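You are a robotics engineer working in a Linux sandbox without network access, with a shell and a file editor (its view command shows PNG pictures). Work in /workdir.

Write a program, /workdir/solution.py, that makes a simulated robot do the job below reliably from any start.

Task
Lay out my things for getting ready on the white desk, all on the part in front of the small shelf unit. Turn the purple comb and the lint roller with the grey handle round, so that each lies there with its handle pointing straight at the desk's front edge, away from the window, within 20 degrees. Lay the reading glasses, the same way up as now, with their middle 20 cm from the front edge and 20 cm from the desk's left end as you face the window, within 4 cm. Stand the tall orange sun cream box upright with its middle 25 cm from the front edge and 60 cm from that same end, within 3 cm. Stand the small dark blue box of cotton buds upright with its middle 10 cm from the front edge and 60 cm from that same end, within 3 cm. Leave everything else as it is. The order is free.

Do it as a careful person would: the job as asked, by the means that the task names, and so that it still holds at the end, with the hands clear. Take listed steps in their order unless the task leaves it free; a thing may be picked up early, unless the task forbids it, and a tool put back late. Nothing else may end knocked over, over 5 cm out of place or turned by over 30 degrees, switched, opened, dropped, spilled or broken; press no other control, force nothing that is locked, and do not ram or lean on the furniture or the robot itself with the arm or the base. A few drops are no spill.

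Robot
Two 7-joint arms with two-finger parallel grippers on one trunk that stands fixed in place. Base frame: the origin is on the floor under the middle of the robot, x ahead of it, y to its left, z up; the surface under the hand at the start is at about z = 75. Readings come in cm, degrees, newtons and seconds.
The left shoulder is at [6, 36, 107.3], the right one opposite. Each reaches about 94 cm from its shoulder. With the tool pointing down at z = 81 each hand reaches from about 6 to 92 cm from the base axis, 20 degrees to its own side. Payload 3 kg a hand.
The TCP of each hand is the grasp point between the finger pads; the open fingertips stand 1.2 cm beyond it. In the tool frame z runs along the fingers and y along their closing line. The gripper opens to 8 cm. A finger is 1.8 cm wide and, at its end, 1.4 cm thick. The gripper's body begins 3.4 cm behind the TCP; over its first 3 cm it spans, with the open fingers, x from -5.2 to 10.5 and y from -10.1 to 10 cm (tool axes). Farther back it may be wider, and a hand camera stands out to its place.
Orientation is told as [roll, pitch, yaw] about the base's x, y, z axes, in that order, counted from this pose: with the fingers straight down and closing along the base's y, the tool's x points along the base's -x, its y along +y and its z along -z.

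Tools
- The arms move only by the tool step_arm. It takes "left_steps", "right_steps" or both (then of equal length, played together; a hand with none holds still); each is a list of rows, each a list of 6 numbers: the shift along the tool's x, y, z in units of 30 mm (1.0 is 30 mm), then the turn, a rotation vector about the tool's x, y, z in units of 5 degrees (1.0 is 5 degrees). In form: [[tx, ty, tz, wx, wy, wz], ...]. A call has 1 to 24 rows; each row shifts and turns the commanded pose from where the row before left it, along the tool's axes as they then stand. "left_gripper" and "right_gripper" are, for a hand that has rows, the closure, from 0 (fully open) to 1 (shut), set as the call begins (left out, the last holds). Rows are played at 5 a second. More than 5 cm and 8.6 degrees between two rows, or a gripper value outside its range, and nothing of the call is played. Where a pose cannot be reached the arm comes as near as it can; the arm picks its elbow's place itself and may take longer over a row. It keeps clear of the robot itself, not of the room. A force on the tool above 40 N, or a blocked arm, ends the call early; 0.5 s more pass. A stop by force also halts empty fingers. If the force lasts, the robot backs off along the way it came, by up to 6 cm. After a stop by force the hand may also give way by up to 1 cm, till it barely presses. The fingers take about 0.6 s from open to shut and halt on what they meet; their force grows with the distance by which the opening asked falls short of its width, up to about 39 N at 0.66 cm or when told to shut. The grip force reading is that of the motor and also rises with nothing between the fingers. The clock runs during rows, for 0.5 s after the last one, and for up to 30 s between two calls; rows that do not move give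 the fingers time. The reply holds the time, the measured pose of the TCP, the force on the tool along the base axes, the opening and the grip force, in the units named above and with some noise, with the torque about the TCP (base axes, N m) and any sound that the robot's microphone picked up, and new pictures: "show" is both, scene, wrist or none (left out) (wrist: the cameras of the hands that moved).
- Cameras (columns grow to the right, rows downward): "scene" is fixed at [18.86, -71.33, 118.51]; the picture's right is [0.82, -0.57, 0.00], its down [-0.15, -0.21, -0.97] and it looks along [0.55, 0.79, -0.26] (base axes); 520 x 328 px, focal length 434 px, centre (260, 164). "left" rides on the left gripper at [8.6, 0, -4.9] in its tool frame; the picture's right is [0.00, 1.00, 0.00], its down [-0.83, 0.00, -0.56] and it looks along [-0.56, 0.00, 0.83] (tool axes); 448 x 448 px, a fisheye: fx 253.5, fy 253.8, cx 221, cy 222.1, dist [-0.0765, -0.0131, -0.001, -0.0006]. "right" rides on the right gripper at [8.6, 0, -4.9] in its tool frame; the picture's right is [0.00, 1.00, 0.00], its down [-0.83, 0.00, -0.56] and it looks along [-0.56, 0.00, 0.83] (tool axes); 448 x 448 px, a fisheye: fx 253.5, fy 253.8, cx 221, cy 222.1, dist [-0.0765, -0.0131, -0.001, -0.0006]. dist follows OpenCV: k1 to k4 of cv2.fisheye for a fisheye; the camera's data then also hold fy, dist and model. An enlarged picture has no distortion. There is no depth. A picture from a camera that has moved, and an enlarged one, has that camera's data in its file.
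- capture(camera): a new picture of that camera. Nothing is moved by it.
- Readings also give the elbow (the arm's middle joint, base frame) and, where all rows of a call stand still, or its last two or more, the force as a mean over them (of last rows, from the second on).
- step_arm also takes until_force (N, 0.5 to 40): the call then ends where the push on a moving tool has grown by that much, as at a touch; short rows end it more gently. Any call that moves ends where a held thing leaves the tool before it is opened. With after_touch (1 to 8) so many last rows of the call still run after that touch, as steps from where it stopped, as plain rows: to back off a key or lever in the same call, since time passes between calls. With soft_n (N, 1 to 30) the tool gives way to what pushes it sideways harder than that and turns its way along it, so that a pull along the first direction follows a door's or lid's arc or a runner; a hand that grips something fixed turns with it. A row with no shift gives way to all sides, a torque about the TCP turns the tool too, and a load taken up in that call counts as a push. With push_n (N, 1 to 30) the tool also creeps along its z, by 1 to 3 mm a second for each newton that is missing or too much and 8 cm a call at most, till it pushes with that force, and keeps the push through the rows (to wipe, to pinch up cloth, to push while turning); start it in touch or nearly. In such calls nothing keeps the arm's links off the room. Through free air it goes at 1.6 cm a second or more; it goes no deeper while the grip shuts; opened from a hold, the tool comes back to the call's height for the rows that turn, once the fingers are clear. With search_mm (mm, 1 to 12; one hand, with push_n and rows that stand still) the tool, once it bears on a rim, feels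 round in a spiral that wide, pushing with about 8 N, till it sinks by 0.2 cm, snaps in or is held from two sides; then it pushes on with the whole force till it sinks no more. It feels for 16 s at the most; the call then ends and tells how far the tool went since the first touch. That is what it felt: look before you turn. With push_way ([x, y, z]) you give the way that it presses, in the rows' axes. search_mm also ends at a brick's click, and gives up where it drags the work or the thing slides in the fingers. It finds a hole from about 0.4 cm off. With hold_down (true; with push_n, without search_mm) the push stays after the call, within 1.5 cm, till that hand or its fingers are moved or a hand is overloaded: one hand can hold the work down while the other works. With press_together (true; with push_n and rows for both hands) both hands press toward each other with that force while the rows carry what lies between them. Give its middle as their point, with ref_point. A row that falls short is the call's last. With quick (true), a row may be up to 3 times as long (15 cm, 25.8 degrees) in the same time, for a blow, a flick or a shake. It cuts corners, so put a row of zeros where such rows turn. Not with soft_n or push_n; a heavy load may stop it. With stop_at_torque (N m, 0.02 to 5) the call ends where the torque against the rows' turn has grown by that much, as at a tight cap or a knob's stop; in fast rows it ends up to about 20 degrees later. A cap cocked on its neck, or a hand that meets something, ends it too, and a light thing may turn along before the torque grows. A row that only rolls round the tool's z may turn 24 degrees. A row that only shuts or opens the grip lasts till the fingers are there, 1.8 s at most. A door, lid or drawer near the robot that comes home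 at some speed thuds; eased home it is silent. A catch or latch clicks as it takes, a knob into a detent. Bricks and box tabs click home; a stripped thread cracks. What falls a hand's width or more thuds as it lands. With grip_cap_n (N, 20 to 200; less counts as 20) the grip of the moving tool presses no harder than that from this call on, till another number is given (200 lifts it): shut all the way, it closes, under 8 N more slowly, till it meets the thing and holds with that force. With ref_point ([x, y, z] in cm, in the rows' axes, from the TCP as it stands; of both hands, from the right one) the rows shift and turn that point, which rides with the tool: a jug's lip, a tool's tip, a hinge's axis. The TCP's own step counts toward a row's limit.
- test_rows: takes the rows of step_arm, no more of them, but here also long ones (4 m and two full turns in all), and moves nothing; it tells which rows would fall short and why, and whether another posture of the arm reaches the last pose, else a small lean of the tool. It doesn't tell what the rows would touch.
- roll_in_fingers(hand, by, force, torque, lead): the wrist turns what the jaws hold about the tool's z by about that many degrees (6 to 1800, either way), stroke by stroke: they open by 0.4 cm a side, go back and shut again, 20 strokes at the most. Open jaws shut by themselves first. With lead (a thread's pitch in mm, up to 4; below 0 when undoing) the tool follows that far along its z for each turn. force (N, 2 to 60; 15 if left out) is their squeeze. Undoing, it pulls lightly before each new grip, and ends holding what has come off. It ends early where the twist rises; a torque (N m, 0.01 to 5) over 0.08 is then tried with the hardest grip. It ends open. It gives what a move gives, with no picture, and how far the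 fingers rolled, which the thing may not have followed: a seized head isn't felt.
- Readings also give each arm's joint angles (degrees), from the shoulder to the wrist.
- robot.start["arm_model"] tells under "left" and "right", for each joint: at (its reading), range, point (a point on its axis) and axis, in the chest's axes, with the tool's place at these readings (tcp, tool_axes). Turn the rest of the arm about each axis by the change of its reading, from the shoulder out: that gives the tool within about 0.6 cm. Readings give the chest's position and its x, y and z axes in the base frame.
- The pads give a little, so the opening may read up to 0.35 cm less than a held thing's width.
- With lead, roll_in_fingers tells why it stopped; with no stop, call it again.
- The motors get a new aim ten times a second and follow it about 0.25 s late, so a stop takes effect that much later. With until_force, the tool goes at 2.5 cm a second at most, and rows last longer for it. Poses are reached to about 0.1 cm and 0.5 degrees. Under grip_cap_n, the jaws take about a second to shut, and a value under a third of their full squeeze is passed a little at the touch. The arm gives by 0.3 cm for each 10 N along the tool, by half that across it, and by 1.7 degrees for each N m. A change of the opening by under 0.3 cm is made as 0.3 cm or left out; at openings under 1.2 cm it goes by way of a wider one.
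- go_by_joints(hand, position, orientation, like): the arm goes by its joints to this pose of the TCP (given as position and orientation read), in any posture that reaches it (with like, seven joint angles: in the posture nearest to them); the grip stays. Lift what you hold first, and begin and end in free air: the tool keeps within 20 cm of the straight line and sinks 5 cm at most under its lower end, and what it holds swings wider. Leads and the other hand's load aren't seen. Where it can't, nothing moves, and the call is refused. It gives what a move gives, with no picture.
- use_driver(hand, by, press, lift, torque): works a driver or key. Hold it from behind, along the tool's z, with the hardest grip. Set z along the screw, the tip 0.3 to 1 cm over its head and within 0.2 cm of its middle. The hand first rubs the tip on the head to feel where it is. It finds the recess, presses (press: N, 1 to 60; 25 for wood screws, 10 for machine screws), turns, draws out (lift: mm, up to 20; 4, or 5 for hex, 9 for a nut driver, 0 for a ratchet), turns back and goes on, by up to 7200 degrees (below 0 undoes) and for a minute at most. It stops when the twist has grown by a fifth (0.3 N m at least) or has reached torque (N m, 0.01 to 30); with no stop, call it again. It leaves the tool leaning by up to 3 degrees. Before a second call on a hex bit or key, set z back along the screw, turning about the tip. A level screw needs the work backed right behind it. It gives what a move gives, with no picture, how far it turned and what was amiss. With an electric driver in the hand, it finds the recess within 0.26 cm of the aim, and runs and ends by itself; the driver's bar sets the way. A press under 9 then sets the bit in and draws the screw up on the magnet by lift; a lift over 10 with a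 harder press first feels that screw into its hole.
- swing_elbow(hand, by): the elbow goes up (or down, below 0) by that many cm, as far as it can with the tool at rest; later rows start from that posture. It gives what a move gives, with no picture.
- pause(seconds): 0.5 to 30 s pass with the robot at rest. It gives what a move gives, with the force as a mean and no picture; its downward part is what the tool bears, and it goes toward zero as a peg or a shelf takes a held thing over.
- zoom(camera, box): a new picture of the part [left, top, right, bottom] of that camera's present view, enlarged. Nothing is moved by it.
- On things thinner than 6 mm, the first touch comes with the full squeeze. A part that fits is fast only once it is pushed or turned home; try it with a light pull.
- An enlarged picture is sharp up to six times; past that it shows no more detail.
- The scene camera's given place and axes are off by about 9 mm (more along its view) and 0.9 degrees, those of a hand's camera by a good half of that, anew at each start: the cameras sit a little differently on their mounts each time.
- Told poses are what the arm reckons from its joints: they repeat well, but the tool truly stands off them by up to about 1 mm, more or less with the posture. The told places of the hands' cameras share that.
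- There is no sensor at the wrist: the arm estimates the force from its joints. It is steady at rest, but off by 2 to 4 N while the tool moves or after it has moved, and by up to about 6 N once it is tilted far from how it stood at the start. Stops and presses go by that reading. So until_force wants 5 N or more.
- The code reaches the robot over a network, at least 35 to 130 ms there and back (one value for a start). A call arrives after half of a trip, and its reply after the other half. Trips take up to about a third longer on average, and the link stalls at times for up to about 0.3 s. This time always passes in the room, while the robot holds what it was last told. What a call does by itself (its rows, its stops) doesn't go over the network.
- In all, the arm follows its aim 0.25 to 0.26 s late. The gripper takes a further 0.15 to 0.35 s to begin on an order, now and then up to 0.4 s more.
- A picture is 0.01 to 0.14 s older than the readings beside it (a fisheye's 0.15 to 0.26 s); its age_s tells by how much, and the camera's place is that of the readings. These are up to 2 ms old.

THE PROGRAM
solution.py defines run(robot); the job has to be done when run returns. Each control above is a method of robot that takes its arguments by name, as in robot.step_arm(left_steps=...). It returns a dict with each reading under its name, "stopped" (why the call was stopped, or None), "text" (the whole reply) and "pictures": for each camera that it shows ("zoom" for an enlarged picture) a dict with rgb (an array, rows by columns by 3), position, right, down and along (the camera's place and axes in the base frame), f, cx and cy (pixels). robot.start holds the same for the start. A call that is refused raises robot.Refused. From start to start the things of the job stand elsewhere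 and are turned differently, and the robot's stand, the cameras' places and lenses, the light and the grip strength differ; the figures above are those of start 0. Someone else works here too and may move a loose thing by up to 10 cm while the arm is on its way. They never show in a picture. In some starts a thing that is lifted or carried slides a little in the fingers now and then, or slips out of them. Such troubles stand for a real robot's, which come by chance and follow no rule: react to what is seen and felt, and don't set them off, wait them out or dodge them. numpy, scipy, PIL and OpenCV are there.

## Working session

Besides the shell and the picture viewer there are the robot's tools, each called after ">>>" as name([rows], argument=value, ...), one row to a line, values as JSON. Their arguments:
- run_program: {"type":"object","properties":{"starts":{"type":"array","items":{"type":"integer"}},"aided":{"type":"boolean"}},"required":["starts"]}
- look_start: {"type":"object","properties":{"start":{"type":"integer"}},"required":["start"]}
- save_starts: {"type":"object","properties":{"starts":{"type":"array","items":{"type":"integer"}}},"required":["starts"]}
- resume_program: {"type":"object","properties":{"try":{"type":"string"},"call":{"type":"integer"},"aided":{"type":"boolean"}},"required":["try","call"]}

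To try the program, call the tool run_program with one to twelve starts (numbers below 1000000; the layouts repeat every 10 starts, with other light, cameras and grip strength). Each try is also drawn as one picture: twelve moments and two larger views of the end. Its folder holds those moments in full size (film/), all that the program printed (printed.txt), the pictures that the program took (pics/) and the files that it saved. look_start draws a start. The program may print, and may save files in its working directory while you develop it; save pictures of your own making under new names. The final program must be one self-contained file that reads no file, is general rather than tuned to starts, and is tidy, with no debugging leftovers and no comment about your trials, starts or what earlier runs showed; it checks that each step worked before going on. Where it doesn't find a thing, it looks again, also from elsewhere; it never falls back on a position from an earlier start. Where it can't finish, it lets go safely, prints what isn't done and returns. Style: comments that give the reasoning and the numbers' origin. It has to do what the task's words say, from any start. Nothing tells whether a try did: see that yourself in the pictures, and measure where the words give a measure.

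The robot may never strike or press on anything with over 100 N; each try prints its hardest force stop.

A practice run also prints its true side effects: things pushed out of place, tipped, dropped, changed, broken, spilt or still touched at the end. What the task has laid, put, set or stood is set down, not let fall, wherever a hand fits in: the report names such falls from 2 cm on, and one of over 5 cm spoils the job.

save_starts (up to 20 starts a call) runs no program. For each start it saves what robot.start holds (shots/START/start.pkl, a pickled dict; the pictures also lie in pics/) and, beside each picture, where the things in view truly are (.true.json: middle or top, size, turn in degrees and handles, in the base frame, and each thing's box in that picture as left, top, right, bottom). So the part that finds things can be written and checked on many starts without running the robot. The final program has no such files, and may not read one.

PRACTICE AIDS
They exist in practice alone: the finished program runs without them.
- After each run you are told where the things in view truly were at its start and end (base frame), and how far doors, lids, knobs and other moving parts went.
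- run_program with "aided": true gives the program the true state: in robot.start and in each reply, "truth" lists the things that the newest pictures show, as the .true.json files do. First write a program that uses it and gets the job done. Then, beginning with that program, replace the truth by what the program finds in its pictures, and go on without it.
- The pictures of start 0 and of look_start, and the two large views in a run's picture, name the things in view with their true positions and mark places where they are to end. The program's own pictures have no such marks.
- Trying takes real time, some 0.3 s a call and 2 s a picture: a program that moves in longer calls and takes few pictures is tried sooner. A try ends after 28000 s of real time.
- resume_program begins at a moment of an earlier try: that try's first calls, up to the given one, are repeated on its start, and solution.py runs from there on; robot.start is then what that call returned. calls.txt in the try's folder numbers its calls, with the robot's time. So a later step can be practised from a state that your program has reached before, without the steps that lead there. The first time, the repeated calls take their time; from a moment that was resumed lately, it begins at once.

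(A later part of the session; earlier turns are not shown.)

```bash
cd /workdir; cat src/60_things.py
```

```text
# ----------------------------------------------------------------------------
# The five things: how to find them, how to take them and where they belong.  A
# thing's frame sits in its middle, x along its length or width, z up as it
# should stand.
# ----------------------------------------------------------------------------

SAME = np.eye(3)
OVER = turn(X, 180)
# How far a first guess may be off along and about the base's axes: for a thing on a level top, and for any other.
ON_A_TOP, ANY_WAY = (0.8, 0.8, 0, 0, 0, 4), (1, 1, 1, 8, 8, 6)


@dataclass
class Grasp:
    held: np.ndarray       # the tool in the thing's frame, once the pads have squared the thing
    width: float           # of the thing between the pads
    opening: float         # of the fingers on the way in
    standoff: np.ndarray   # from the grasp back to where the hand takes a close look (base frame)
    cost: float = 0.0
    skew: tuple = (0, 0, 0)  # the hand comes in turned by this much about the thing's axes
    tight: bool = False    # its way in and out is known to fit, closer than the shelf's rough blocks allow
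    funnel: tuple = ()     # shifts from the grasp that the way in passes through (the thing's axes)

    def tool(self, at):
        """Where the fingers shut on a thing that lies at this pose."""
        return at @ pose(self.held[:3, 3], turn(self.skew, 1) @ self.held[:3, :3])


def tip_depth(tilt):
    """How far the lowest corner of the fingertips lies under the TCP."""
    return FINGERTIP * np.cos(np.radians(tilt)) + FINGER_WIDTH / 2 * abs(np.sin(np.radians(tilt)))


class Thing:
    force = 20              # the gentlest grip there is
    spot, tolerance = None, 0.0   # (u, v) that the task names
    colour = None
    restings = (SAME,)      # the ways it can lie on a level top
    symmetries = (SAME,)    # turns that leave its outline as it is
    shelf = None            # (u span, v span, z) of the top that it stands on at first
    looks = (1.0,)          # parts of the standoff from which it is looked at on the way in
    may_lean = False        # whether its outline is clear enough to tell that it has fallen aslant on something
    least, sure = 0.6, 0.88  # ratings: below the first it is not seen, above the second no other fit can be better

    def __init__(self, name, size, desk):
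        self.name, self.size, self.desk = name, np.array(size, float), desk
        self.hull = corners(self.size)  # the points that it can rest on
        self.pose = None      # where it is, or None if that has to be looked for
        self.last = None      # where it was last seen or held
        self.view = None      # that showed it there
        self.done = False
        self.fallen = False   # it has left the fingers without being set down
        self.way_up_known = True
        self.failed_grasps, self.failed_drags = [], 0

    # Shape

    def blocks(self, at=None):
        at = self.pose if at is None else at
        return [] if at is None else [(at, self.size)]

    def balls(self):
        """The thing as balls in its own frame, for keeping it clear while it is carried."""
        steps = [np.linspace(-side / 2, side / 2, 2 + int(side / 3)) for side in self.size]
        return balls_at(grid(*steps), 0.0)

    def on_desk(self):
        return place(self.pose, self.hull)[:, 2].min() < DESK_Z + 1.5

    def upright(self):
        return self.pose[2, 2] > 0.9

    def displacement(self, poses, start):
        """For each of the poses, how far its corners are on average from where they were at `start`."""
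        tips = np.column_stack([corners(self.size), np.ones(8)])
        return np.linalg.norm((poses - start) @ tips.T, axis=1).mean(1)

    def leans(self, at):
        """Whether at this pose it rests on something other than the desk or its place on the shelf."""
        feet = np.sort(place(at, self.hull)[:, 2])[:4]
        return self.may_lean and not any(np.allclose(feet, top, atol=0.01) for top in (DESK_Z, self.shelf[2]))

    def oddness(self, at):
        """What comes off the rating of a leaning pose, which has more freedom and so always fits a little better."""
        return 0.05 * self.leans(at)

    def rise(self):
        """How far it has to go straight up before it is free to move sideways."""
        return 0.0

    def resting(self, u, v, axes, top=DESK_Z):
        return pose(self.desk.at(u, v, top - (self.hull @ axes[2]).min()), axes)

    # Finding

    def likely(self, view, places):
        """Which places are worth trying: those next to some of its colour."""
        near = places[:, None] + grid((-1, 0, 1), (-1, 0, 1), (0,))
        return view.sample(view.cue(self.colour), near).max(1) > 0.06

    def seeds(self, view):
        """Stacks of poses to try: each way of lying, all over the desk and its place on the shelf."""
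        tops = [((-1, SHELF_FRONT + 3), (0, DESK_WIDTH + 8), DESK_Z, 1.3, self.restings)]
        if self.shelf:
            tops.append((*self.shelf, 0.8, self.restings if self.fallen else (SAME,)))
        for us, vs, top, step, restings in tops:
            for axes in restings:
                height = self.resting(0, 0, axes, top)[2, 3]
                places = self.desk.at(*grid(np.arange(*us, step), np.arange(*vs, step), (height,)).T)
                places = places[view.sees(places) & self.likely(view, places)]
                if len(places):
                    yield spread_over(places, axes, np.arange(0, 180 if len(self.symmetries) > 1 else 360, 10))

    def rate(self, views):
        return lambda poses, gap: rating([self.evidence(view, poses, gap) for view in views], doubt=0.3)

    def find(self, views, leniency=0.0):
        """Its pose as the views show it, or None: first where it is thought to be, then anywhere."""
        rate = self.rate(views)

        def rate_near(poses, gap):  # where a view leaves a direction open, the earlier find stands
            return rate(poses, gap) - 0.05 * self.displacement(poses, self.pose) ** 2

        fits = []
        if self.pose is not None:
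            # Most of the time nobody has moved it, hence a bonus; a small one if it leans, which is hard to judge.
            spread, bonus = (ANY_WAY, 0.02) if self.leans(self.pose) else (ON_A_TOP, 0.08)
            found = refine(rate_near, self.pose, spread, (0.6, 0.3, 0.15))[1]
            fits.append((rate(found[None], 0.15)[0] + bonus, found))
        if not fits or fits[0][0] < self.sure or self.fallen:
            for seeds in self.seeds(views[-1]):
                rough = [refine(rate, seed, ON_A_TOP, (0.5, 0.3), rounds=1)
                         for seed in best_seeds(rate, seeds, COARSE, 20, 1.5, 15)]
                rough.sort(key=lambda fit: -fit[0])
                for _, seed in rough[:3]:
                    fits.append(refine(rate, seed, ON_A_TOP, (0.5, 0.3, 0.15)))
                    if self.fallen and self.may_lean:
                        fits.append(refine(rate, seed, ANY_WAY, (0.6, 0.4, 0.25, 0.15)))
        rated, found = max(((rated - self.oddness(at), at) for rated, at in fits), key=lambda fit: fit[0],
                           default=(0.0, None))
        return found if rated >= self.least - leniency else None

    def seen_at(self, found):
        """Take note of a find.  Of like-looking poses it is the one that its corners reach soonest."""
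        if found is not None:
            if self.last is not None:
                alike = np.array([found @ pose(axes=axes) for axes in self.symmetries])
                found = alike[np.argmin(self.displacement(alike, self.last))]
                # From under a hand's width nothing lands the other way up without being seen to have toppled.
                if abs(found[2, 2] - self.last[2, 2]) > 0.5 or self.last[2, 3] - found[2, 3] > 10:
                    self.lose_track()
            self.last = found
        self.pose = found

    def likely_on_shelf(self):
        """Whether it was on or over the shelf when it was last seen or held."""
        if self.last is None:
            return self.shelf is not None
        u, _, z = self.desk.measures(self.last[:3, 3])
        return u > SHELF_FRONT - 2 and z > OFF_DESK

    def lose_track(self):
        """It has tumbled, so which way up it lies has to be seen anew."""
        self.fallen, self.way_up_known = True, False

    def read(self, view):
        """Take note of which way up it lies; an outline seen from aslant tells that by itself."""
        self.way_up_known = True

    # Where it belongs

    def miss(self):
        return np.linalg.norm(self.desk.measures(self.pose[:3, 3])[:2] - self.spot)

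    def laid_out(self, others):
        # A third of the task's tolerance is left for errors in finding the desk's edges.
        return self.on_desk() and self.upright() and self.miss() < self.tolerance * 2 / 3

    def elbow_room(self):
        """Balls that comb and roller have to keep out of until this thing is laid out."""
        return balls_at(self.desk.at(*self.spot), self.size[0] / 2 + (2.0 if self.size[0] > 10 else 3.5))

    def goals(self, others):
        """(cost, pose) at the named spot; the heading is free, square to the desk preferred."""
        square = self.desk.azimuth + 90 * np.round(wrap(heading(self.pose[:3, 0]) - self.desk.azimuth) / 90)
        return [(abs(swing) / (20 if self.upright() else 90), self.resting(*self.spot, turn(Z, square + swing)))
                for swing in (0, 20, -20, 45, -45, 65, -65, 90, -90, 180, 135, -135)]

    def attitudes(self):
        """How it is to rest at a stopover: on the side that it lies on now, or on one that it leans toward."""
        ways = {tuple(np.round((axes @ like)[2], 2)): axes @ like for like in self.symmetries for axes in self.restings}
        nearest = max(np.dot(up, self.pose[2, :3]) for up in ways)
        return [axes for up, axes in ways.items() if np.dot(up, self.pose[2, :3]) > 0.35 * nearest]

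    def stopovers(self):
        """(cost, pose) in the open, from where a new grasp may reach a goal."""
        places = ((13, 46), (13, 54), (13, 38), (8.5, 59), (13, 28), (13, 18))
        return [(rank, self.resting(u, v, turn(Z, self.desk.azimuth + swing) @ axes))
                for rank, (u, v) in enumerate(places) for swing in range(0, 360, 45) for axes in self.attitudes()]

    def presses(self):
        """Shut fingertips just over its top, in the middle or near a rim, from above or from the front."""
        spots = []
        for at, size in self.blocks():
            inside = (np.abs(at[2, :3]) < 0.7) * np.floor(np.divide(size, 2) - 1.1).clip(0)
            within = np.unique(grid(*[(-1, 0, 1)] * 3) * inside, axis=0)
            depth = ((np.divide(size, 2) - np.sign(at[2, :3]) * within) / (np.abs(at[2, :3]) + 1e-6)).min(1)
            spots += list(place(at, within) + depth[:, None] * Z)
        options = []
        for spot, tilt, swing, flipped in itertools.product(spots, (0, 20, 38), (0, 35, -35, 70, -70), (0, 1)):
            axes = tool_axes(self.desk.azimuth + swing, tilt, flipped)
            tool = pose(spot + (0.6 + tip_depth(tilt)) * Z - FINGERTIP * axes[:, 2] * (1, 1, 0), axes)
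            cost = np.linalg.norm((spot - self.pose[:3, 3])[:2]) + tilt / 12 + abs(swing) / 35
            options.append(Grasp(inverse(self.pose) @ tool, 0.0, 0.0, 3 * Z - 8 * axes[:, 2], cost))
        return options


class HandledThing(Thing):
    """Lies on the desk with its handle along +x and is to point that at the front edge."""

    lanes = ()  # v of its places, the best first; they leave the three named spots free
    middle_u = 16.0  # of the free strip of desk
    looks = (1.0, 0.65)

    def lose_track(self):
        """Either way up will do."""

    def laid_out(self, others):
        outline = self.desk.measures(place(self.pose, corners(self.size)))
        inside = (outline[:, :2] > 2.5).all() and (outline[:, :2] < (SHELF_FRONT - 1, DESK_WIDTH - 3)).all()
        aim = abs(wrap(heading(self.pose[:3, 0]) - self.desk.azimuth - 180))
        return inside and aim < 12 and self.leaves_room(self.pose, others, -1.5)

    def leaves_room(self, at, others, margin):
        """Whether the hand still gets at the things that are yet to be laid out, and at their spots."""
        wanted = [thing.elbow_room() for thing in others if not thing.done]
        return all(clearance(balls, self.blocks(at)) > margin for balls in wanted if balls is not None)

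    def face(self):
        return SAME if self.upright() else OVER

    def goals(self, others):
        axes = turn(Z, self.desk.azimuth + 180) @ self.face()
        places = [(3.0 * rank + nearer, self.resting(self.middle_u - nearer, v, axes))
                  for rank, v in enumerate(self.lanes) for nearer in (0, 2.5)]  # for an arm at the end of its reach
        return [(cost, at) for cost, at in places if self.leaves_room(at, others, 0.8)]

    def grasps_at(self, points, height, width, opening):
        """From above across the handle; leaning along the handle only where reach calls for it.

        `height` is that of the fingertips' lowest corner over the thing's middle.
        """
        options, face = [], self.face()
        for (rank, point), tilt, flipped in itertools.product(enumerate(points), (0, 12, -12, 22, -22), (0, 1)):
            held = pose((*point, 0) + face @ Z * (height + tip_depth(tilt)), face @ tool_axes(0, tilt, flipped))
            options.append(Grasp(held, width, opening, 13.5 * Z, 2 * rank + abs(tilt) / 2))
        return options


class Comb(HandledThing):
    colour, restings = "purple", (SAME, OVER)
    lanes = (31.0, 29.5, 33.0, 51.5, 69.0, 72.0, 8.0, 37.0, 41.0, 46.0)
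    evidence = staticmethod(comb_evidence)

    def __init__(self, desk):
        super().__init__("purple comb", (14.0, 2.4, 0.4), desk)

    def grasps(self):
        # 4 mm thin: the fingertips have to be down on the desk.
        return self.grasps_at([(2.2, 0.55), (4.5, 0.55)], 0.1 - self.size[2] / 2, 1.2, 4.0)

    def elbow_room(self):
        return None if self.pose is None else place_balls(self.grasps()[0].tool(self.pose), hand_balls(4.0))


class Roller(HandledThing):
    force = 200  # held behind its weight, it needs the full grip
    # At the right end it is not under the way of the boxes, and the side table keeps it from rolling off.
    lanes, middle_u = (71.5, 71.0, 46.0, 48.5, 43.0, 40.0, 37.0, 34.0, 6.5), 17.3
    least, sure = 0.52, 0.78
    evidence = staticmethod(roller_evidence)

    def __init__(self, desk):
        super().__init__("lint roller", (2 * ROLLER_TIP, 2 * ROLL_RADIUS, 2 * ROLL_RADIUS), desk)

    def blocks(self, at=None):
        at = self.pose if at is None else at
        if at is None:
            return []
        return [(at @ pose((np.mean(ROLL_ENDS), 0, 0)), (np.ptp(ROLL_ENDS), *self.size[1:])),
                (at @ pose(((ROLL_ENDS[1] + ROLLER_TIP) / 2, 0, 0)), (ROLLER_TIP - ROLL_ENDS[1], 2.8, 2.8))]

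    def likely(self, view, places):
        return True

    def grasps(self):
        # By the handle, close to the roll, with its axis in the groove that runs across the pads.
        options = self.grasps_at([(1.6, 0), (4.0, 0)], -0.7, 2.3, 5.5)
        return [grasp for grasp in options if clearance(place_balls(grasp.tool(self.pose), HAND), self.blocks()) > 0.3]

    def elbow_room(self):
        return None if self.pose is None else place_balls(self.grasps()[0].tool(self.pose), hand_balls(5.5))


class Glasses(Thing):
    spot, tolerance = (20.0, 20.0), 4.0
    restings = (SAME, turn(X, 92), turn(X, -100), turn(X, -145))  # on its rims, lenses, temples or brow
    shelf = ((SHELF_FRONT - 1, 41), (23, 37), 102.45)  # the compact on the chest of drawers
    least, sure = 0.4, 0.55
    evidence = staticmethod(glasses_evidence)

    def __init__(self, desk):
        super().__init__("reading glasses", (13.0, 2.3, 2.9), desk)
        self.hull = np.vstack([GLASSES_WIRES[0] + 0.13 * way for way in (Y, -Y, Z, -Z)])

    def likely(self, view, places):
        """Next to something dark; the bridge is 1 cm off the middle."""
        across = np.arange(-1.5, 1.6, 0.3)
        near = places[:, None] + np.vstack([grid(across, (-1, 0, 1), (0,)), grid((-1, 0, 1), across, (0,))])
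        shade = view.sample(view.cue("lightness"), near)
        return np.median(shade, 1) - shade.min(1) > 0.3

    def grasps(self):
        """From above.  Upright they are taken at the bridge, else by one lens, to be handed over."""
        if self.upright():
            return self.top_grasps(0.0, (0, 180), (0, 12, -12))
        options = []
        lying = turn(Z, -heading(self.pose[:3, 0])) @ self.pose[:3, :3]
        for end, tilt, flipped in itertools.product((1, -1), (0, 10, 20), (0, 1)):
            axes = tool_axes(90 + 90 * end, tilt, flipped)  # leaning toward that end, out of the other hand's way
            point = lying @ (3.4 * end, -0.7, 0) + 0.4 * Z  # across that lens's rim
            point[2] = max(point[2], DESK_Z + 0.1 + tip_depth(tilt) - self.pose[2, 3])
            width = np.ptp(self.hull[np.abs(self.hull[:, 0] - 3.4 * end) < 0.9] @ lying[1])
            held = pose(lying.T @ point, lying.T @ axes)
            options.append(Grasp(held, width, 5.5, 11 * Z, abs(tilt - 10) / 4))
        return options

    def top_grasps(self, along, ways, skews):
        """Pinching the front against the folded temples, `along` from the bridge.

        Tilting along the frame gives reach; beyond 33 degrees the hand's body meets the frame.
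        """
        options = []
        for tilt, way, skew, flipped in itertools.product((0, 12, 20, 26, 32), ways, skews, (0, 1)):
            held = pose((along, 0, self.size[2] / 2 - 1.0), tool_axes(way, tilt, flipped))
            back = np.sin(np.radians(tilt)) * -11 * turn(Z, way) @ X + (9.5 - tilt / 9) * Z
            if tilt or not (way == ways[0] and skew):
                options.append(Grasp(held, 2.0, 5.0, self.pose[:3, :3] @ back, tilt / 5 + abs(skew) / 2, (0, 0, skew)))
        return options

    def takeovers(self):
        """Grasps for a second hand: at one lens, leaning away from the hand at the other."""
        options = self.top_grasps(-1.8, (0,), (0,)) + self.top_grasps(1.8, (180,), (0,))
        return sorted((grasp for grasp in options if abs(grasp.held[0, 2]) > 0.3), key=lambda grasp: grasp.cost)

    def attitudes(self):
        return [SAME]


class Box(Thing):
    force, tolerance = 30, 3.0
    restings = (SAME, turn(X, 90), turn(Y, 90))
    symmetries = (SAME, OVER, turn(Y, 180), turn(Z, 180))
    shelf = ((SHELF_FRONT + 2, 45), (36, 55), 90.4)  # the floor of the tray
    TRAY_RIM = 95.0
    clear_height = TRAY_RIM + 1.9  # for its foot, to come out of the tray
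    may_lean = True
    least, sure = 0.65, 0.85
    lettering = ()  # (half its width, z) of lines of print on the front, -y, whose mirror places are blank

    def __init__(self, name, size, spot, desk):
        super().__init__(name, size, desk)
        self.spot, self.edges = spot, box_edges(self.size)
        us, vs, floor = self.shelf  # it starts upright, its print toward the front
        self.last = self.resting(np.mean(us), np.mean(vs), turn(Z, desk.azimuth - 90), floor)

    def seeds(self, view):
        """Fallen, it may also be perched on what else is in the tray, or lean over the rim."""
        yield from super().seeds(view)
        places = self.desk.at(*grid(np.arange(29, 42, 1.3), np.arange(37, 54, 1.3), np.arange(95, 103, 1.5)).T)
        places = places[view.sees(places) & self.likely(view, places)]
        if self.fallen and len(places):
            swings = self.desk.azimuth - 90 + np.array([-20, 0, 20])
            yield np.vstack([spread_over(places, turn(X, lean), swings) for lean in range(-30, 91, 15)])

    def evidence(self, view, poses, gap):
        in_tray = poses[:, 2, 3:] > self.shelf[2]
        return box_evidence(view, poses, gap, self.edges, self.colour, self.TRAY_RIM * in_tray)

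    def rate(self, views):
        """Less for poses that cannot be: sunk into a top, afloat over the open desk, or beyond its edge."""
        by_looks = super().rate(views)

        def rate(poses, gap):
            u, v, z = self.desk.measures(place_balls(poses, balls_at(self.hull, 0))[..., :3]).T
            on_shelf = (u.mean(0) > SHELF_FRONT - 1) & (z.mean(0) > OFF_DESK)
            sunk = np.where(on_shelf, self.shelf[2], DESK_Z) - z.min(0)
            afloat = (z.min(0) - DESK_Z) * (u.max(0) < SHELF_FRONT - 1)
            beyond = -np.minimum(v.mean(0), u.mean(0) + SIDE_TABLE * (v.mean(0) > DESK_WIDTH))
            return by_looks(poses, gap) - 0.1 * np.max([sunk - 0.3, afloat - 1.2, 2 * beyond + 1], 0).clip(0)

        return rate

    def in_hand(self, view, held):
        """The pads leave it three ways to move: along the tool's x and z, and about its y."""
        def rate(tools, gap):
            return rating([box_evidence(view, tools @ inverse(held), gap, self.edges, self.colour, 0)])

        rated, tool = refine(rate, view.tool, (0.7, 0.05, 0.7, 0, 4, 0), (0.6, 0.3, 0.15), view.tool[:3, :3])
        # The fit itself may be off by 0.7 cm and 6 degrees; only what goes beyond that is a sure slide.
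        slide = farness(tool, view.tool, 0.7, 6)
        if rated < self.sure or slide < 1:
            return held
        return held @ inverse(part_way(view.tool, tool, 1 - 1 / slide)) @ view.tool

    def read(self, view):
        """Tell top from foot by the print, if the view shows the front."""
        def ink(at):
            lines = [place(at, grid(np.arange(-half, half, 0.1), (-self.size[1] / 2,), (z - 0.2, z, z + 0.2)))
                     for half, z in self.lettering]
            points = np.vstack(lines).reshape(-1, 3, 3)
            if not view.sees(points).all():
                return np.nan
            return np.median(np.abs(np.diff(view.sample(view.cue("lightness"), points[::2]), axis=0)), 0).max()

        for axes in self.symmetries:
            at = self.pose @ pose(axes=axes)
            if unit(view.origin - at[:3, 3]) @ -at[:3, 1] > 0.35:
                if ink(at) > max(0.015, 2 * ink(at @ pose(axes=turn(Y, 180)))):
                    self.pose, self.last, self.way_up_known = at, at, True
                    return

    def laid_out(self, others):
        return self.way_up_known and super().laid_out(others)

    def goals(self, others):
        if self.pose[2, 2] < -0.9:  # on its head: no one grasp turns it by half a turn
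            return []
        if self.upright() and not self.way_up_known:  # turn it to bring the other faces into view
            return [(0, self.resting(*self.spot, turn(Z, swing) @ self.pose[:3, :3])) for swing in (70, -70, 110, -110)]
        return super().goals(others)

    def attitudes(self):
        return [turn(X, 90), turn(X, -90)] if self.pose[2, 2] < -0.9 else super().attitudes()

    def rise(self):
        u, _, z = self.desk.measures(place(self.pose, self.hull)).T
        return 0.0 if self.on_desk() or u.max() < SHELF_FRONT else self.clear_height - z.min()

    def grasps(self):
        """In the tray, and still square to it, the grasps made for that; once it has fallen, any that fit."""
        pitch = np.degrees(np.arctan2(*self.pose[2, 1:3]))  # by which it leans toward the front
        askew = np.degrees(np.arccos(np.clip(self.pose[:3, 0] @ self.desk.rightward, -1, 1)))
        square = askew < self.most_askew and abs(pitch) < 52 and not self.on_desk()
        if square and not self.fallen:
            return self.tray_grasps(pitch)
        # 2.6 cm in from the nearest corner keeps the hand's body, 3.4 cm behind the TCP, off the box.
        # A shallower grasp is less sure, but keeps the body farther from the neighbours.
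        return self.side_grasps(2.6, 2) + self.side_grasps(1.5, 6) + (self.tray_grasps(pitch) if square else [])

    def side_grasps(self, depth, cost):
        """Across any level side, at either end or in the middle, from above or aslant."""
        options = []
        most_roll, least_dip = (0.3, 0.5) if self.on_desk() else (0.65, 0.0)  # sines; the desk is in the hand's way
        slants = [(tilt, 0) for tilt in (0, 25, 38, 45, 52, 65, 90, 115, 128, 135, 142, 155, 180)] + [(90, 1), (90, -1)]
        for way, (tilt, end), flipped in itertools.product((0, 90, 180, 270), slants, (0, 1)):
            axes = tool_axes(way, tilt, flipped)
            fingers = self.pose[:3, :3] @ axes
            if abs(fingers[2, 1]) > most_roll or -fingers[2, 2] < least_dip or (tilt % 180 == 0 and way >= 180):
                continue
            # The fingertips stop 2 mm short of the far faces, since it may rest on either.
            inward, half = np.sign(axes[:, 2].round(3)), self.size / 2
            tips = FINGERTIP * np.abs(axes[:, 2]) + FINGER_WIDTH / 2 * np.abs(axes[:, 0])
            point = inward * np.minimum(np.maximum(depth * np.abs(axes[:, 2]), 1.1) - half, half - 0.2 - tips)
            point[2] += end * (half[2] - 1.2)
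            held, width = pose(point, axes), np.abs(axes[:, 1]) @ self.size
            if clearance(place_balls(held, HAND), [(pose(), self.size)]) > 0.4:
                options.append(Grasp(held, width, min(FULL_OPENING, width + 2.6), 7 * Z - 6 * fingers[:, 2],
                                     cost + width / 4 + abs(point[2]) / 4))
        return options


class TallBox(Box):
    colour = "orange"
    lettering = ((1.0, 5.3), (1.3, 0.75))  # "SUN" and "SPF 30"
    most_askew = 32      # for its tray grasps to apply
    clear_height = 99.2  # over the blue box, should that still be there
    looks = (1.0, 0.6)

    def __init__(self, desk):
        super().__init__("orange sun cream box", (4.2, 2.8, 14.2), (25.0, 60.0), desk)

    def tray_grasps(self, pitch):
        """By its narrow sides near the top, from the front and above, the camera on top.

        If it leans to one side, a hand that leaned as far would dip onto the chest: the pads then right it.
        """
        options, roll = [], np.degrees(np.arcsin(self.pose[2, 0]))
        tilts = ((0, 50), (0.5, 55), (1.5, 60), (3, 65), (4, 42))
        for (cost, tilt), cramped, righting in itertools.product(tilts, (0, 1), (0, 0.75) if abs(roll) > 5 else (0,)):
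            point = (0, -0.4, self.size[2] / 2 - 1.3) + cramped * np.array([0, -0.6, 0.6])
            held = pose(point, tool_axes(90, tilt - pitch, True))
            options.append(Grasp(held, self.size[0], 6.4 - 0.6 * cramped, -8 * self.pose[:3, :3] @ held[:3, 2],
                                 cost + 6 * cramped + 4 * righting, (0, righting * roll, 0)))
        return options


class WideBox(Box):
    colour = "blue"
    lettering = ((0.8, -1.9),)  # "100"
    most_askew = 16
    looks = (1.0, 0.6)

    def __init__(self, desk):
        super().__init__("blue box of cotton buds", (7.2, 2.6, 7.8), (10.0, 60.0), desk)

    def tray_grasps(self, pitch):
        """By its narrow sides, level from the front: the chest beside it is taller than the box.

        The skew keeps the hand's body off the chest; it moves the fingertips to the left, hence the 0.09.
        It also lets the right fingertip lead by 8 mm.  There are only 3 mm to spare on either side,
        so each finger in turn is given the other's share as it passes the front corner.
        """
        front = (0.09, -self.size[1] / 2 - 0.05 + abs(pitch) / 100, 0)  # a leaning face is met by the pads' corners
        # 1 cm under its top; lower on a box that is perched on the rim, where its top is too far back.
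        along = min(self.size[2] / 2 - 1.0, (self.TRAY_RIM + 2.3 - place(self.pose, front)[2]) / self.pose[2, 2])
        held = pose(front + max(along, -2.5) * Z, tool_axes(90, 86 - pitch, True))
        level = turn(X, -pitch)
        funnel = np.array([(0.25, -2.6, 0), (0.25, -1.5, 0), (-0.25, -1.2, 0), (-0.25, -0.5, 0)]) @ level.T
        standoff = -6 * self.pose[:3, :3] @ level @ Y
        return [Grasp(held, self.size[0], FULL_OPENING, standoff, skew=(0, 0, 6), tight=True, funnel=tuple(funnel))]
```

```bash
cd /workdir; cat src/70_plan.py src/75_eyes.py
```

```text
# ----------------------------------------------------------------------------
# Choosing an arm, a grasp, a place and the postures in between.
# ----------------------------------------------------------------------------

HOVER = 3.0  # a thing is this far over the desk before it is lowered by touch


@dataclass
class Plan:
    cost: float
    arm: Arm
    grasp: Grasp
    goal: np.ndarray    # the thing's pose at its place
    ready: np.ndarray   # posture at the grasp's standoff
    grip: np.ndarray    # posture at the grasp
    carry: list         # postures from the lifted thing to the hover over its place
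    then: object = None  # the other hand's plan, if the thing is handed over at the hover

    @property
    def drags(self):
        return self.grasp.width == 0


def steps_through(marks):
    return [step for first, second in zip(marks, marks[1:])
            if max(apart(first, second)) > 0.01 for step in between(first, second, 4, 15)]


def lift_way(thing, grasp):
    """Tool poses that free the thing: straight up, and away from the shelf toward the front."""
    way = [shifted(grasp.tool(thing.pose), max(thing.rise(), HOVER) * Z)]
    beyond = thing.desk.measures(place(thing.pose, corners(thing.size)))[:, 0].max() - (SHELF_FRONT - 4)
    if beyond > 1:
        way.append(shifted(way[0], -beyond * thing.desk.inward))
    return way


def carry_ways(start, lowered):
    """(cost, tool poses) from a lifted grasp to the hover over its place: low ways first."""
    hover = shifted(lowered, HOVER * Z)
    swing = Rotation.from_matrix(hover[:3, :3] @ start[:3, :3].T).as_rotvec(degrees=True)
    for (rank, height), other_way in itertools.product(enumerate((0, 4, 9, 15, 21)), (0, 1)):
        end = shifted(hover, height * Z)
        begin = shifted(start, max(0.0, end[2, 3] - start[2, 3]) * Z)
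        marks = [start, begin, end, hover]
        if other_way:  # the wrist may have room only for the longer turn
            if np.linalg.norm(swing) < 100:
                continue
            halfway = turn(swing, 0.5) @ turn(unit(swing), 180) @ start[:3, :3]
            marks.insert(2, pose((begin[:3, 3] + end[:3, 3]) / 2, halfway))
        yield 1.5 * rank + other_way, steps_through(marks) or [hover]


def retreat_from(tool):
    """Back along the fingers until they are off the thing, then up."""
    back = shifted(tool, -5 * tool[:3, 2])
    return [back, shifted(back, 6 * Z)]


def strain(mover, thing, arm, ways):
    """For each way, a cost for coming near joint limits; prohibitive if a posture is not safe."""
    spare = arm.spare(ways).min(1)
    gaps = mover.gaps(arm, ways[:, ::2].reshape(-1, 7), thing, hand=False, alone=True)
    safe = (spare > 4) & (gaps.reshape(len(ways), -1).min(1) > 1.0)
    return np.where(safe, np.maximum(0, 18 - spare) ** 2 / 25, np.inf)


def plan_transfer(mover, thing, grasps, goals, arms):
    """The cheapest way to bring a thing to one of the goals, all of it checked for reach and room."""
    obstacles, neighbours = mover.obstacles(thing), mover.neighbours(thing)

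    def room(tools, balls, blocks=obstacles):
        return clearance(place_balls(np.array(tools), balls), blocks).min()

    def lets_go_freely(goal, grasp):
        leaving = [goal @ grasp.held] + retreat_from(goal @ grasp.held)
        return room(leaving, hand_balls(grasp.opening)) > 0.05 and room(leaving, HAND) > 0.7

    goals = sorted((goal for goal in goals if room([goal[1]], thing.balls(), neighbours) > 1.0), key=lambda goal: goal[0])
    best = None
    limit = np.inf
    for grasp in sorted(grasps, key=lambda grasp: grasp.cost):
        if grasp.cost + 3 >= limit:  # 3: about the least that travel and posture add
            break
        tool = grasp.tool(thing.pose)
        way_in = between(tool, shifted(tool, grasp.standoff), 4, 15)
        lifts = lift_way(thing, grasp)
        if room([tool] + way_in + lifts, hand_balls(grasp.opening), neighbours if grasp.tight else obstacles) < 0.05:
            continue
        free_goals = [(cost, goal) for cost, goal in goals if lets_go_freely(goal, grasp)]
        loaded = np.vstack([hand_balls(grasp.width), place_balls(inverse(grasp.held), thing.balls())])
        need = np.clip(room(lifts[-1:], loaded) - 0.1, 0.3, 1.5)  # it may start close to a neighbour
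        for arm in arms if free_goals else ():
            joints = arm.joints[None] if len(arm.load) else arm.postures(tool)
            if not len(joints):
                continue
            coming, comes = arm.follow(joints, way_in)
            rising, rises = arm.follow(joints, steps_through([tool] + lifts))
            pick = strain(mover, thing, arm, np.concatenate([joints[:, None], coming, rising], 1))
            pick += grasp.cost + np.linalg.norm(coming[:, -1] - arm.joints, axis=1) * 0.7
            pick += 5 * sum(side == arm.side and farness(held, grasp.held, 1, 5) < 1
                            for side, held in thing.failed_grasps)
            keep = [i for i in np.argsort(pick) if comes[i] and rises[i] and pick[i] < limit][:6]
            for goal_cost, goal in free_goals if keep else ():
                lowered = goal @ grasp.held
                ways = (way for way in carry_ways(lifts[-1], lowered) if room(way[1], loaded) >= need)
                for way_cost, way in itertools.islice(ways, 2 * arm.within_reach(lowered)):
                    if pick[keep[0]] + goal_cost + way_cost >= limit:
                        break
                    carrying, carries = arm.follow(rising[keep, -1], way, relax=3)
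                    ending, ends = arm.follow(carrying[:, -1], [lowered] + retreat_from(lowered))
                    cost = strain(mover, thing, arm, np.concatenate([carrying, ending], 1))
                    cost += pick[keep] + goal_cost + way_cost
                    cost[~(carries & ends)] = np.inf
                    i = int(np.argmin(cost))
                    if cost[i] < limit:
                        limit = cost[i]
                        best = Plan(limit, arm, grasp, goal, coming[keep[i], -1], joints[keep[i]], list(carrying[i]))
    return best


def meetings(mover, thing, giver, held, taker, taken):
    """Poses of the thing in the air that suit two hands, the best first: low, over the desk, near both."""
    rng = np.random.default_rng(4)
    places = mover.desk.at(*grid((14, 6, -4), (22, 39, 54, 68), DESK_Z + np.array([10, 15, 21])).T)
    poses = np.tile(np.eye(4), (4000, 1, 1))
    poses[:, :3, 3] = rng.choice(places, len(poses))
    poses[:, :3, :3] = Rotation.from_quat(rng.normal(size=(len(poses), 4))).as_matrix()
    u, _, z = mover.desk.measures(poses[:, :3, 3]).T
    cost = (z - DESK_Z) / 25 + np.maximum(0, 10 - u) / 15
    for arm, tools in ((giver, poses @ held), (taker, poses @ taken)):
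        outward = tools[:, :3, 3] - arm.shoulder
        cost += np.maximum(0, np.linalg.norm(outward, axis=1) - 70) / 20
        cost -= (tools[:, :3, 2] * unit(unit(outward) - 0.4 * Z)).sum(1)
        cost[clearance(place_balls(tools, HAND), mover.obstacles(thing)) < 4] = np.inf
    order = np.argsort(cost)
    return poses[order[np.isfinite(cost[order])][:12]]


def plan_handover(mover, thing, goals):
    """A plan for one hand to lift the thing and for the other to take it over by a new grasp."""
    trial = copy.copy(thing)
    stage = copy.copy(mover)
    stage.things = [other for other in mover.things if other is not thing]
    for taken, taker in itertools.product(thing.takeovers(), mover.arms):
        giver = mover.other(taker)
        grasps = [grasp for grasp in sorted(thing.grasps(), key=lambda grasp: grasp.cost)
                  if grasp.held[0, 3] * taken.held[0, 3] < 0 and workable(mover, thing, giver, thing.pose, grasp)]
        reached = [goal for goal in goals if grasps and workable(mover, thing, taker, goal[1], taken)]
        for grasp in grasps[:3] if reached else ():
            for meeting in meetings(mover, thing, giver, grasp.held, taker, taken.held):
                if not workable(mover, thing, taker, meeting, taken):
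                    continue
                first = plan_transfer(mover, thing, [grasp], [(0, shifted(meeting, -HOVER * Z))], [giver])
                if first is None:
                    continue
                trial.pose = meeting
                taken.standoff = -9 * meeting[:3, :3] @ taken.held[:3, 2]
                first.then = plan_transfer(stage, trial, [taken], reached, [taker])
                if first.then and arms_apart(giver, first.carry[-1], taker, [first.then.ready, first.then.grip]):
                    return first
    return None


def workable(mover, thing, arm, at, grasp):
    """A quick test, before any planning: whether the arm can hold the thing so at that pose."""
    tool = grasp.tool(at)
    if clearance(place_balls(tool, hand_balls(grasp.opening)), mover.obstacles(thing)) < 0.05:
        return False
    return bool((arm.spare(arm.postures(tool, 16)) > 6).any())


def arms_apart(arm, joints, partner, partner_joints):
    """Whether two arms keep clear of each other; their hands do so by the choice of grasps."""
    mine, theirs = arm.shape(joints), partner.shape(np.array(partner_joints))
    pairs = [(np.concatenate(mine[:2], 1), np.concatenate(theirs, 1)), (mine[2], np.concatenate(theirs[:2], 1))]
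    return min(ball_gaps(first, second).min() for first, second in pairs) > 3


def plan_drag(mover, thing):
    """A plan to press on a thing that no grasp gets at, and to draw it over the desk into the open."""
    hindrances, obstacles = mover.neighbours(thing) + mover.desk.blocks(SHELF_UNIT), mover.obstacles(thing)
    balls = place_balls(thing.pose, thing.balls())
    hands = np.array([place_balls(grasp.tool(thing.pose), hand_balls(grasp.opening)) for grasp in thing.grasps()])
    if not len(hands):
        return None

    def openness(shift):
        """The share of its grasps that would have room."""
        return np.clip(clearance(hands + (*shift, 0), hindrances) / 2, 0, 1).mean()

    ways = []
    for swing, length in itertools.product(range(0, 360, 30), (6, 10, 14, 18)):
        shift = length * turn(Z, swing) @ mover.desk.inward
        gaps = clearance(balls + np.linspace(0, 1, 10)[:, None, None] * (*shift, 0), hindrances)
        u, v, _ = mover.desk.measures(balls[:, :3] + shift).T
        gain = openness(shift) - openness(0 * shift)
        if min(u.min(), v.min(), DESK_WIDTH - v.max()) > 2 and gaps.min() > min(1, gaps[0] - 0.1) and gain > 0.1:
            ways.append((length / 40 - gain, shift))
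    ways = sorted(ways, key=lambda way: way[0])[:6]
    first = thing.failed_drags % max(1, len(ways))  # after each failure the next best way has its turn
    presses = sorted(thing.presses(), key=lambda press: press.cost)
    for (_, shift), press in itertools.product(ways[first:] + ways[:first], presses):
        tool = press.tool(thing.pose)
        end = shifted(tool, shift)
        way = steps_through([shifted(tool, press.standoff), tool, end, shifted(end, press.standoff)])
        if clearance(place_balls(np.array(way) - pose((0, 0, 0.6), 0 * SAME), hand_balls(0)), obstacles).min() < 0.1:
            continue
        for arm in sorted(mover.arms, key=lambda arm: np.linalg.norm(arm.shoulder - tool[:3, 3])):
            joints = arm.postures(shifted(tool, press.standoff))
            if len(joints):
                passed, through = arm.follow(joints, way)
                cost = np.where(through, strain(mover, thing, arm, passed), np.inf)
                if cost.min() < np.inf:
                    return Plan(cost.min(), arm, press, shifted(thing.pose, shift), joints[np.argmin(cost)], None, [])
    return None


def plan_move(mover, thing, goals):
    if not goals:
        return None
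    if isinstance(thing, Glasses) and not thing.upright():
        # No grasp that a flat frame offers could stand it up: a finger would be underneath.
        return plan_handover(mover, thing, goals)
    return plan_transfer(mover, thing, thing.grasps(), goals, mover.arms)


def plan_for(mover, thing):
    """The next move for a thing: to its place, or to where a second move gets it there, or into the open."""
    others = [other for other in mover.things if other is not thing]
    plan = plan_move(mover, thing, thing.goals(others))
    if plan:
        return plan
    stopovers, trial, stage = thing.stopovers(), copy.copy(thing), copy.copy(mover)
    stage.things = others
    while plan := plan_move(mover, thing, stopovers):
        trial.pose = (plan.then or plan).goal
        tips_it = trial.pose[2, :3] @ thing.pose[2, :3] < 0.5  # which is a gain in any case
        if tips_it or plan_move(stage, trial, trial.goals(others)):
            return plan
        # What fails is mostly the wrist's turn, so the same heading is not tried at another place.
        stopovers = [(cost, at) for cost, at in stopovers if apart(at, trial.pose)[1] > 1]
    plan = plan_drag(mover, thing) if thing.on_desk() else None
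    if plan is None:
        raise NoWay("there is no way to take it and put it down")
    return plan


# ----------------------------------------------------------------------------
# Looking.  Only the hands' cameras are used: they get close, and their places
# can be corrected by the fingers that they see.
# ----------------------------------------------------------------------------

# Where to look from, as (u, v, z) of the camera and of its target.  Aimed toward
# the shelf, the camera has its fingers before the shelf and not before the desk.
DESK_LOOKOUTS = [((6, 39, 121), (24, 39, 75)), ((4, 34, 120), (14, 36, 75)), ((6, 22, 108), (24, 24, 75)),
                 ((6, 58, 108), (24, 58, 75)), ((-4, 40, 102), (32, 40, 78))]
SHELF_LOOKOUTS = [((19, 37, 119), (38, 37, 101)), ((14, 36, 117), (36, 36, 100)), ((18, 50, 118), (38, 38, 100))]
GOOD_CALIBRATION = 0.68  # the fingers' lines rate over this when they are truly found


class Eyes:
    def __init__(self, link, mover):
        self.link, self.mover = link, mover
        self.start_pictures = link.robot.start["pictures"]
        self.calibration = {arm.side: 0.0 for arm in mover.arms}
        self.start_views = [self.calibrated(self.start_pictures[arm.side], arm) for arm in mover.arms]

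    def calibrated(self, picture, arm):
        """The view of a whole picture; until the camera's place is well known it is measured anew in each."""
        if self.calibration[arm.side] < GOOD_CALIBRATION and arm.opening > 3 and not len(arm.load):
            known, arm.camera_shift = arm.camera_shift, None
            rated, shift = camera_shift(View(picture, arm))
            arm.camera_shift = shift if rated > self.calibration[arm.side] else known
            self.calibration[arm.side] = max(rated, self.calibration[arm.side])
        return View(picture, arm)

    def picture(self, arm, subject=None):
        """A picture from the hand at rest; enlarged on the subject's points if they are small in it."""
        self.link.call("pause", seconds=0.5)  # a picture may be 0.26 s old
        if subject is not None:
            whole = View(self.start_pictures[arm.side])
            whole.frame = arm.tool @ CAMERA_MOUNT
            pixels = whole.project(subject)
            half = max(np.ptp(pixels, axis=0).max() / 2, 40)  # 40: as far as enlarging stays sharp
            middle = (pixels.min(0) + pixels.max(0)) / 2
            # A larger box would show no more detail, and the fisheye's rim enlarges badly.
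            if half < 110 and np.abs(middle - whole.centre).max() + half < 195:
                box = [int(round(edge)) for edge in (*(middle - half), *(middle + half))]
                return View(self.link.call("zoom", camera=arm.side, box=box)["pictures"]["zoom"], arm)
        return self.calibrated(self.link.call("capture", camera=arm.side)["pictures"][arm.side], arm)

    def look_from(self, camera, target):
        """Bring a hand's camera to a place, looking at a target; gives that arm or None."""
        ahead = unit(unit(target - camera) * (1, 1, 0) + 0.2 * unit(target * (1, 1, 0)))
        rolls = [turn(Z, swing) @ ahead + 0.5 * Z for swing in (0, 40, -40)]
        # The nearer arm first; one that is out already counts as 25 cm nearer.
        arms = sorted(self.mover.arms, key=lambda arm: np.linalg.norm(arm.shoulder - camera) + 25 * arm.at_home())
        return self.mover.take_up([(arm, tool_looking(camera, target, way * roll))
                                   for way in (1, -1) for roll in rolls for arm in arms])

    def look_out(self, lookout):
        return self.look_from(*(self.mover.desk.at(*point) for point in lookout))

    def look_over_desk(self):
        """Take a camera to the first of the desk's lookouts that can be reached; gives that arm or None."""
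        return next(filter(None, map(self.look_out, DESK_LOOKOUTS)), None)

    def find_desk(self):
        """Find the desk from where the hands start, looking round if need be; gives an overview of it."""
        views = list(self.start_views)
        for azimuth in (None, 0, 35, -35, 65):
            if azimuth is not None:
                arm = self.look_from(turn(Z, azimuth) @ (42, 0, 130), turn(Z, azimuth) @ (62, 0, DESK_Z))
                views += [self.picture(arm)] if arm else []
            desk, ratings = find_desk(views)
            if ratings[:3].mean() < 0.55:  # true outlines rate 0.7 and more
                continue
            self.mover.desk = desk
            if arm := self.look_over_desk():
                views.append(self.picture(arm))
                desk, ratings = find_desk(views)
                # The overview has to bear it out, with a good part of each edge.
                if ratings[:3].min() > 0.25 and farness(desk.frame, self.mover.desk.frame, 5, 8) < 1:
                    self.mover.desk = desk
                    return views[-1]
        raise Setback("the desk was not found")

    def sight(self, thing, arm, wide=None, leniency=0.0):
        """A view from where this hand is and the thing's pose in it: close up where it is expected, else anywhere."""
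        def close_up():
            view = self.picture(arm, place(thing.pose, corners(thing.size + 5)))
            return view, thing.find([view])

        view, found = close_up() if thing.pose is not None else (wide, None)
        if found is None:
            if view is None or view.lens is None:
                view = wide or self.picture(arm)
            found = thing.find([view], leniency)
            if found is not None and np.linalg.norm(view.origin - found[:3, 3]) > 22:
                thing.pose = found
                view, found = close_up()
        return view, found

    def spot(self, thing, arm, wide=None):
        """Look for a thing from where this hand is and take note of it; gives whether it was found."""
        thing.view, found = self.sight(thing, arm, wide)
        thing.seen_at(found)
        return found is not None

    def locate(self, thing):
        """Look for a thing from one lookout after the other until there is no doubt; else the best find stands."""
        places, finds = DESK_LOOKOUTS, []
        if thing.shelf:
            before = 0 if thing.likely_on_shelf() else 3
            places = places[:before] + SHELF_LOOKOUTS + places[before:]
        for lookout in places:
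            arm = self.look_out(lookout)
            if arm is None:
                continue
            view, found = self.sight(thing, arm, leniency=0.12)  # thin edges fade in a whole picture from afar
            thing.pose = None
            # A view of the desk cuts off what stands on the shelf, and a thing seen in part fits in many ways.
            if found is not None and (found[2, 3] > OFF_DESK) == (lookout in SHELF_LOOKOUTS):
                finds.append((thing.rate([view])(found[None], 0.15)[0] - thing.oddness(found), view, found))
                if finds[-1][0] > thing.sure:
                    break
        if not finds:
            raise NoWay("it is nowhere to be seen")
        _, thing.view, found = max(finds, key=lambda find: find[0])
        thing.seen_at(found)

    def examine(self, thing):
        """See which way up a thing has landed, from aslant before its two long sides."""
        views = [thing.view]
        level = thing.pose[:3, 1 if abs(thing.pose[2, 1]) < 0.7 else 2]  # its front and back, unless those face up
        sides = sorted((way * unit(level * (1, 1, 0)) for way in (1, -1)), key=lambda side: side @ thing.desk.inward)
        flat_box = isinstance(thing, Box) and abs(thing.pose[2, 1]) > 0.8  # only the upper face can be read
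        swings = (0, 30, -30, 52, -52)[thing.leans(thing.pose):]  # how it leans shows best from the side
        for side in sides:
            for swing, slope in itertools.product(swings, (70,) if flat_box else (32, 48)):
                sight = turn(Z, swing) @ side * np.cos(np.radians(slope)) + Z * np.sin(np.radians(slope))
                arm = self.look_from(thing.pose[:3, 3] + 27 * sight, thing.pose[:3, 3])
                if arm:
                    views.append(self.picture(arm, place(thing.pose, corners(thing.size + 4))))
                    found = thing.find(views)
                    thing.seen_at(thing.pose if found is None else found)
                    thing.read(views[-1])
                    break
            if thing.way_up_known or (views[1:] and flat_box):
                return
```

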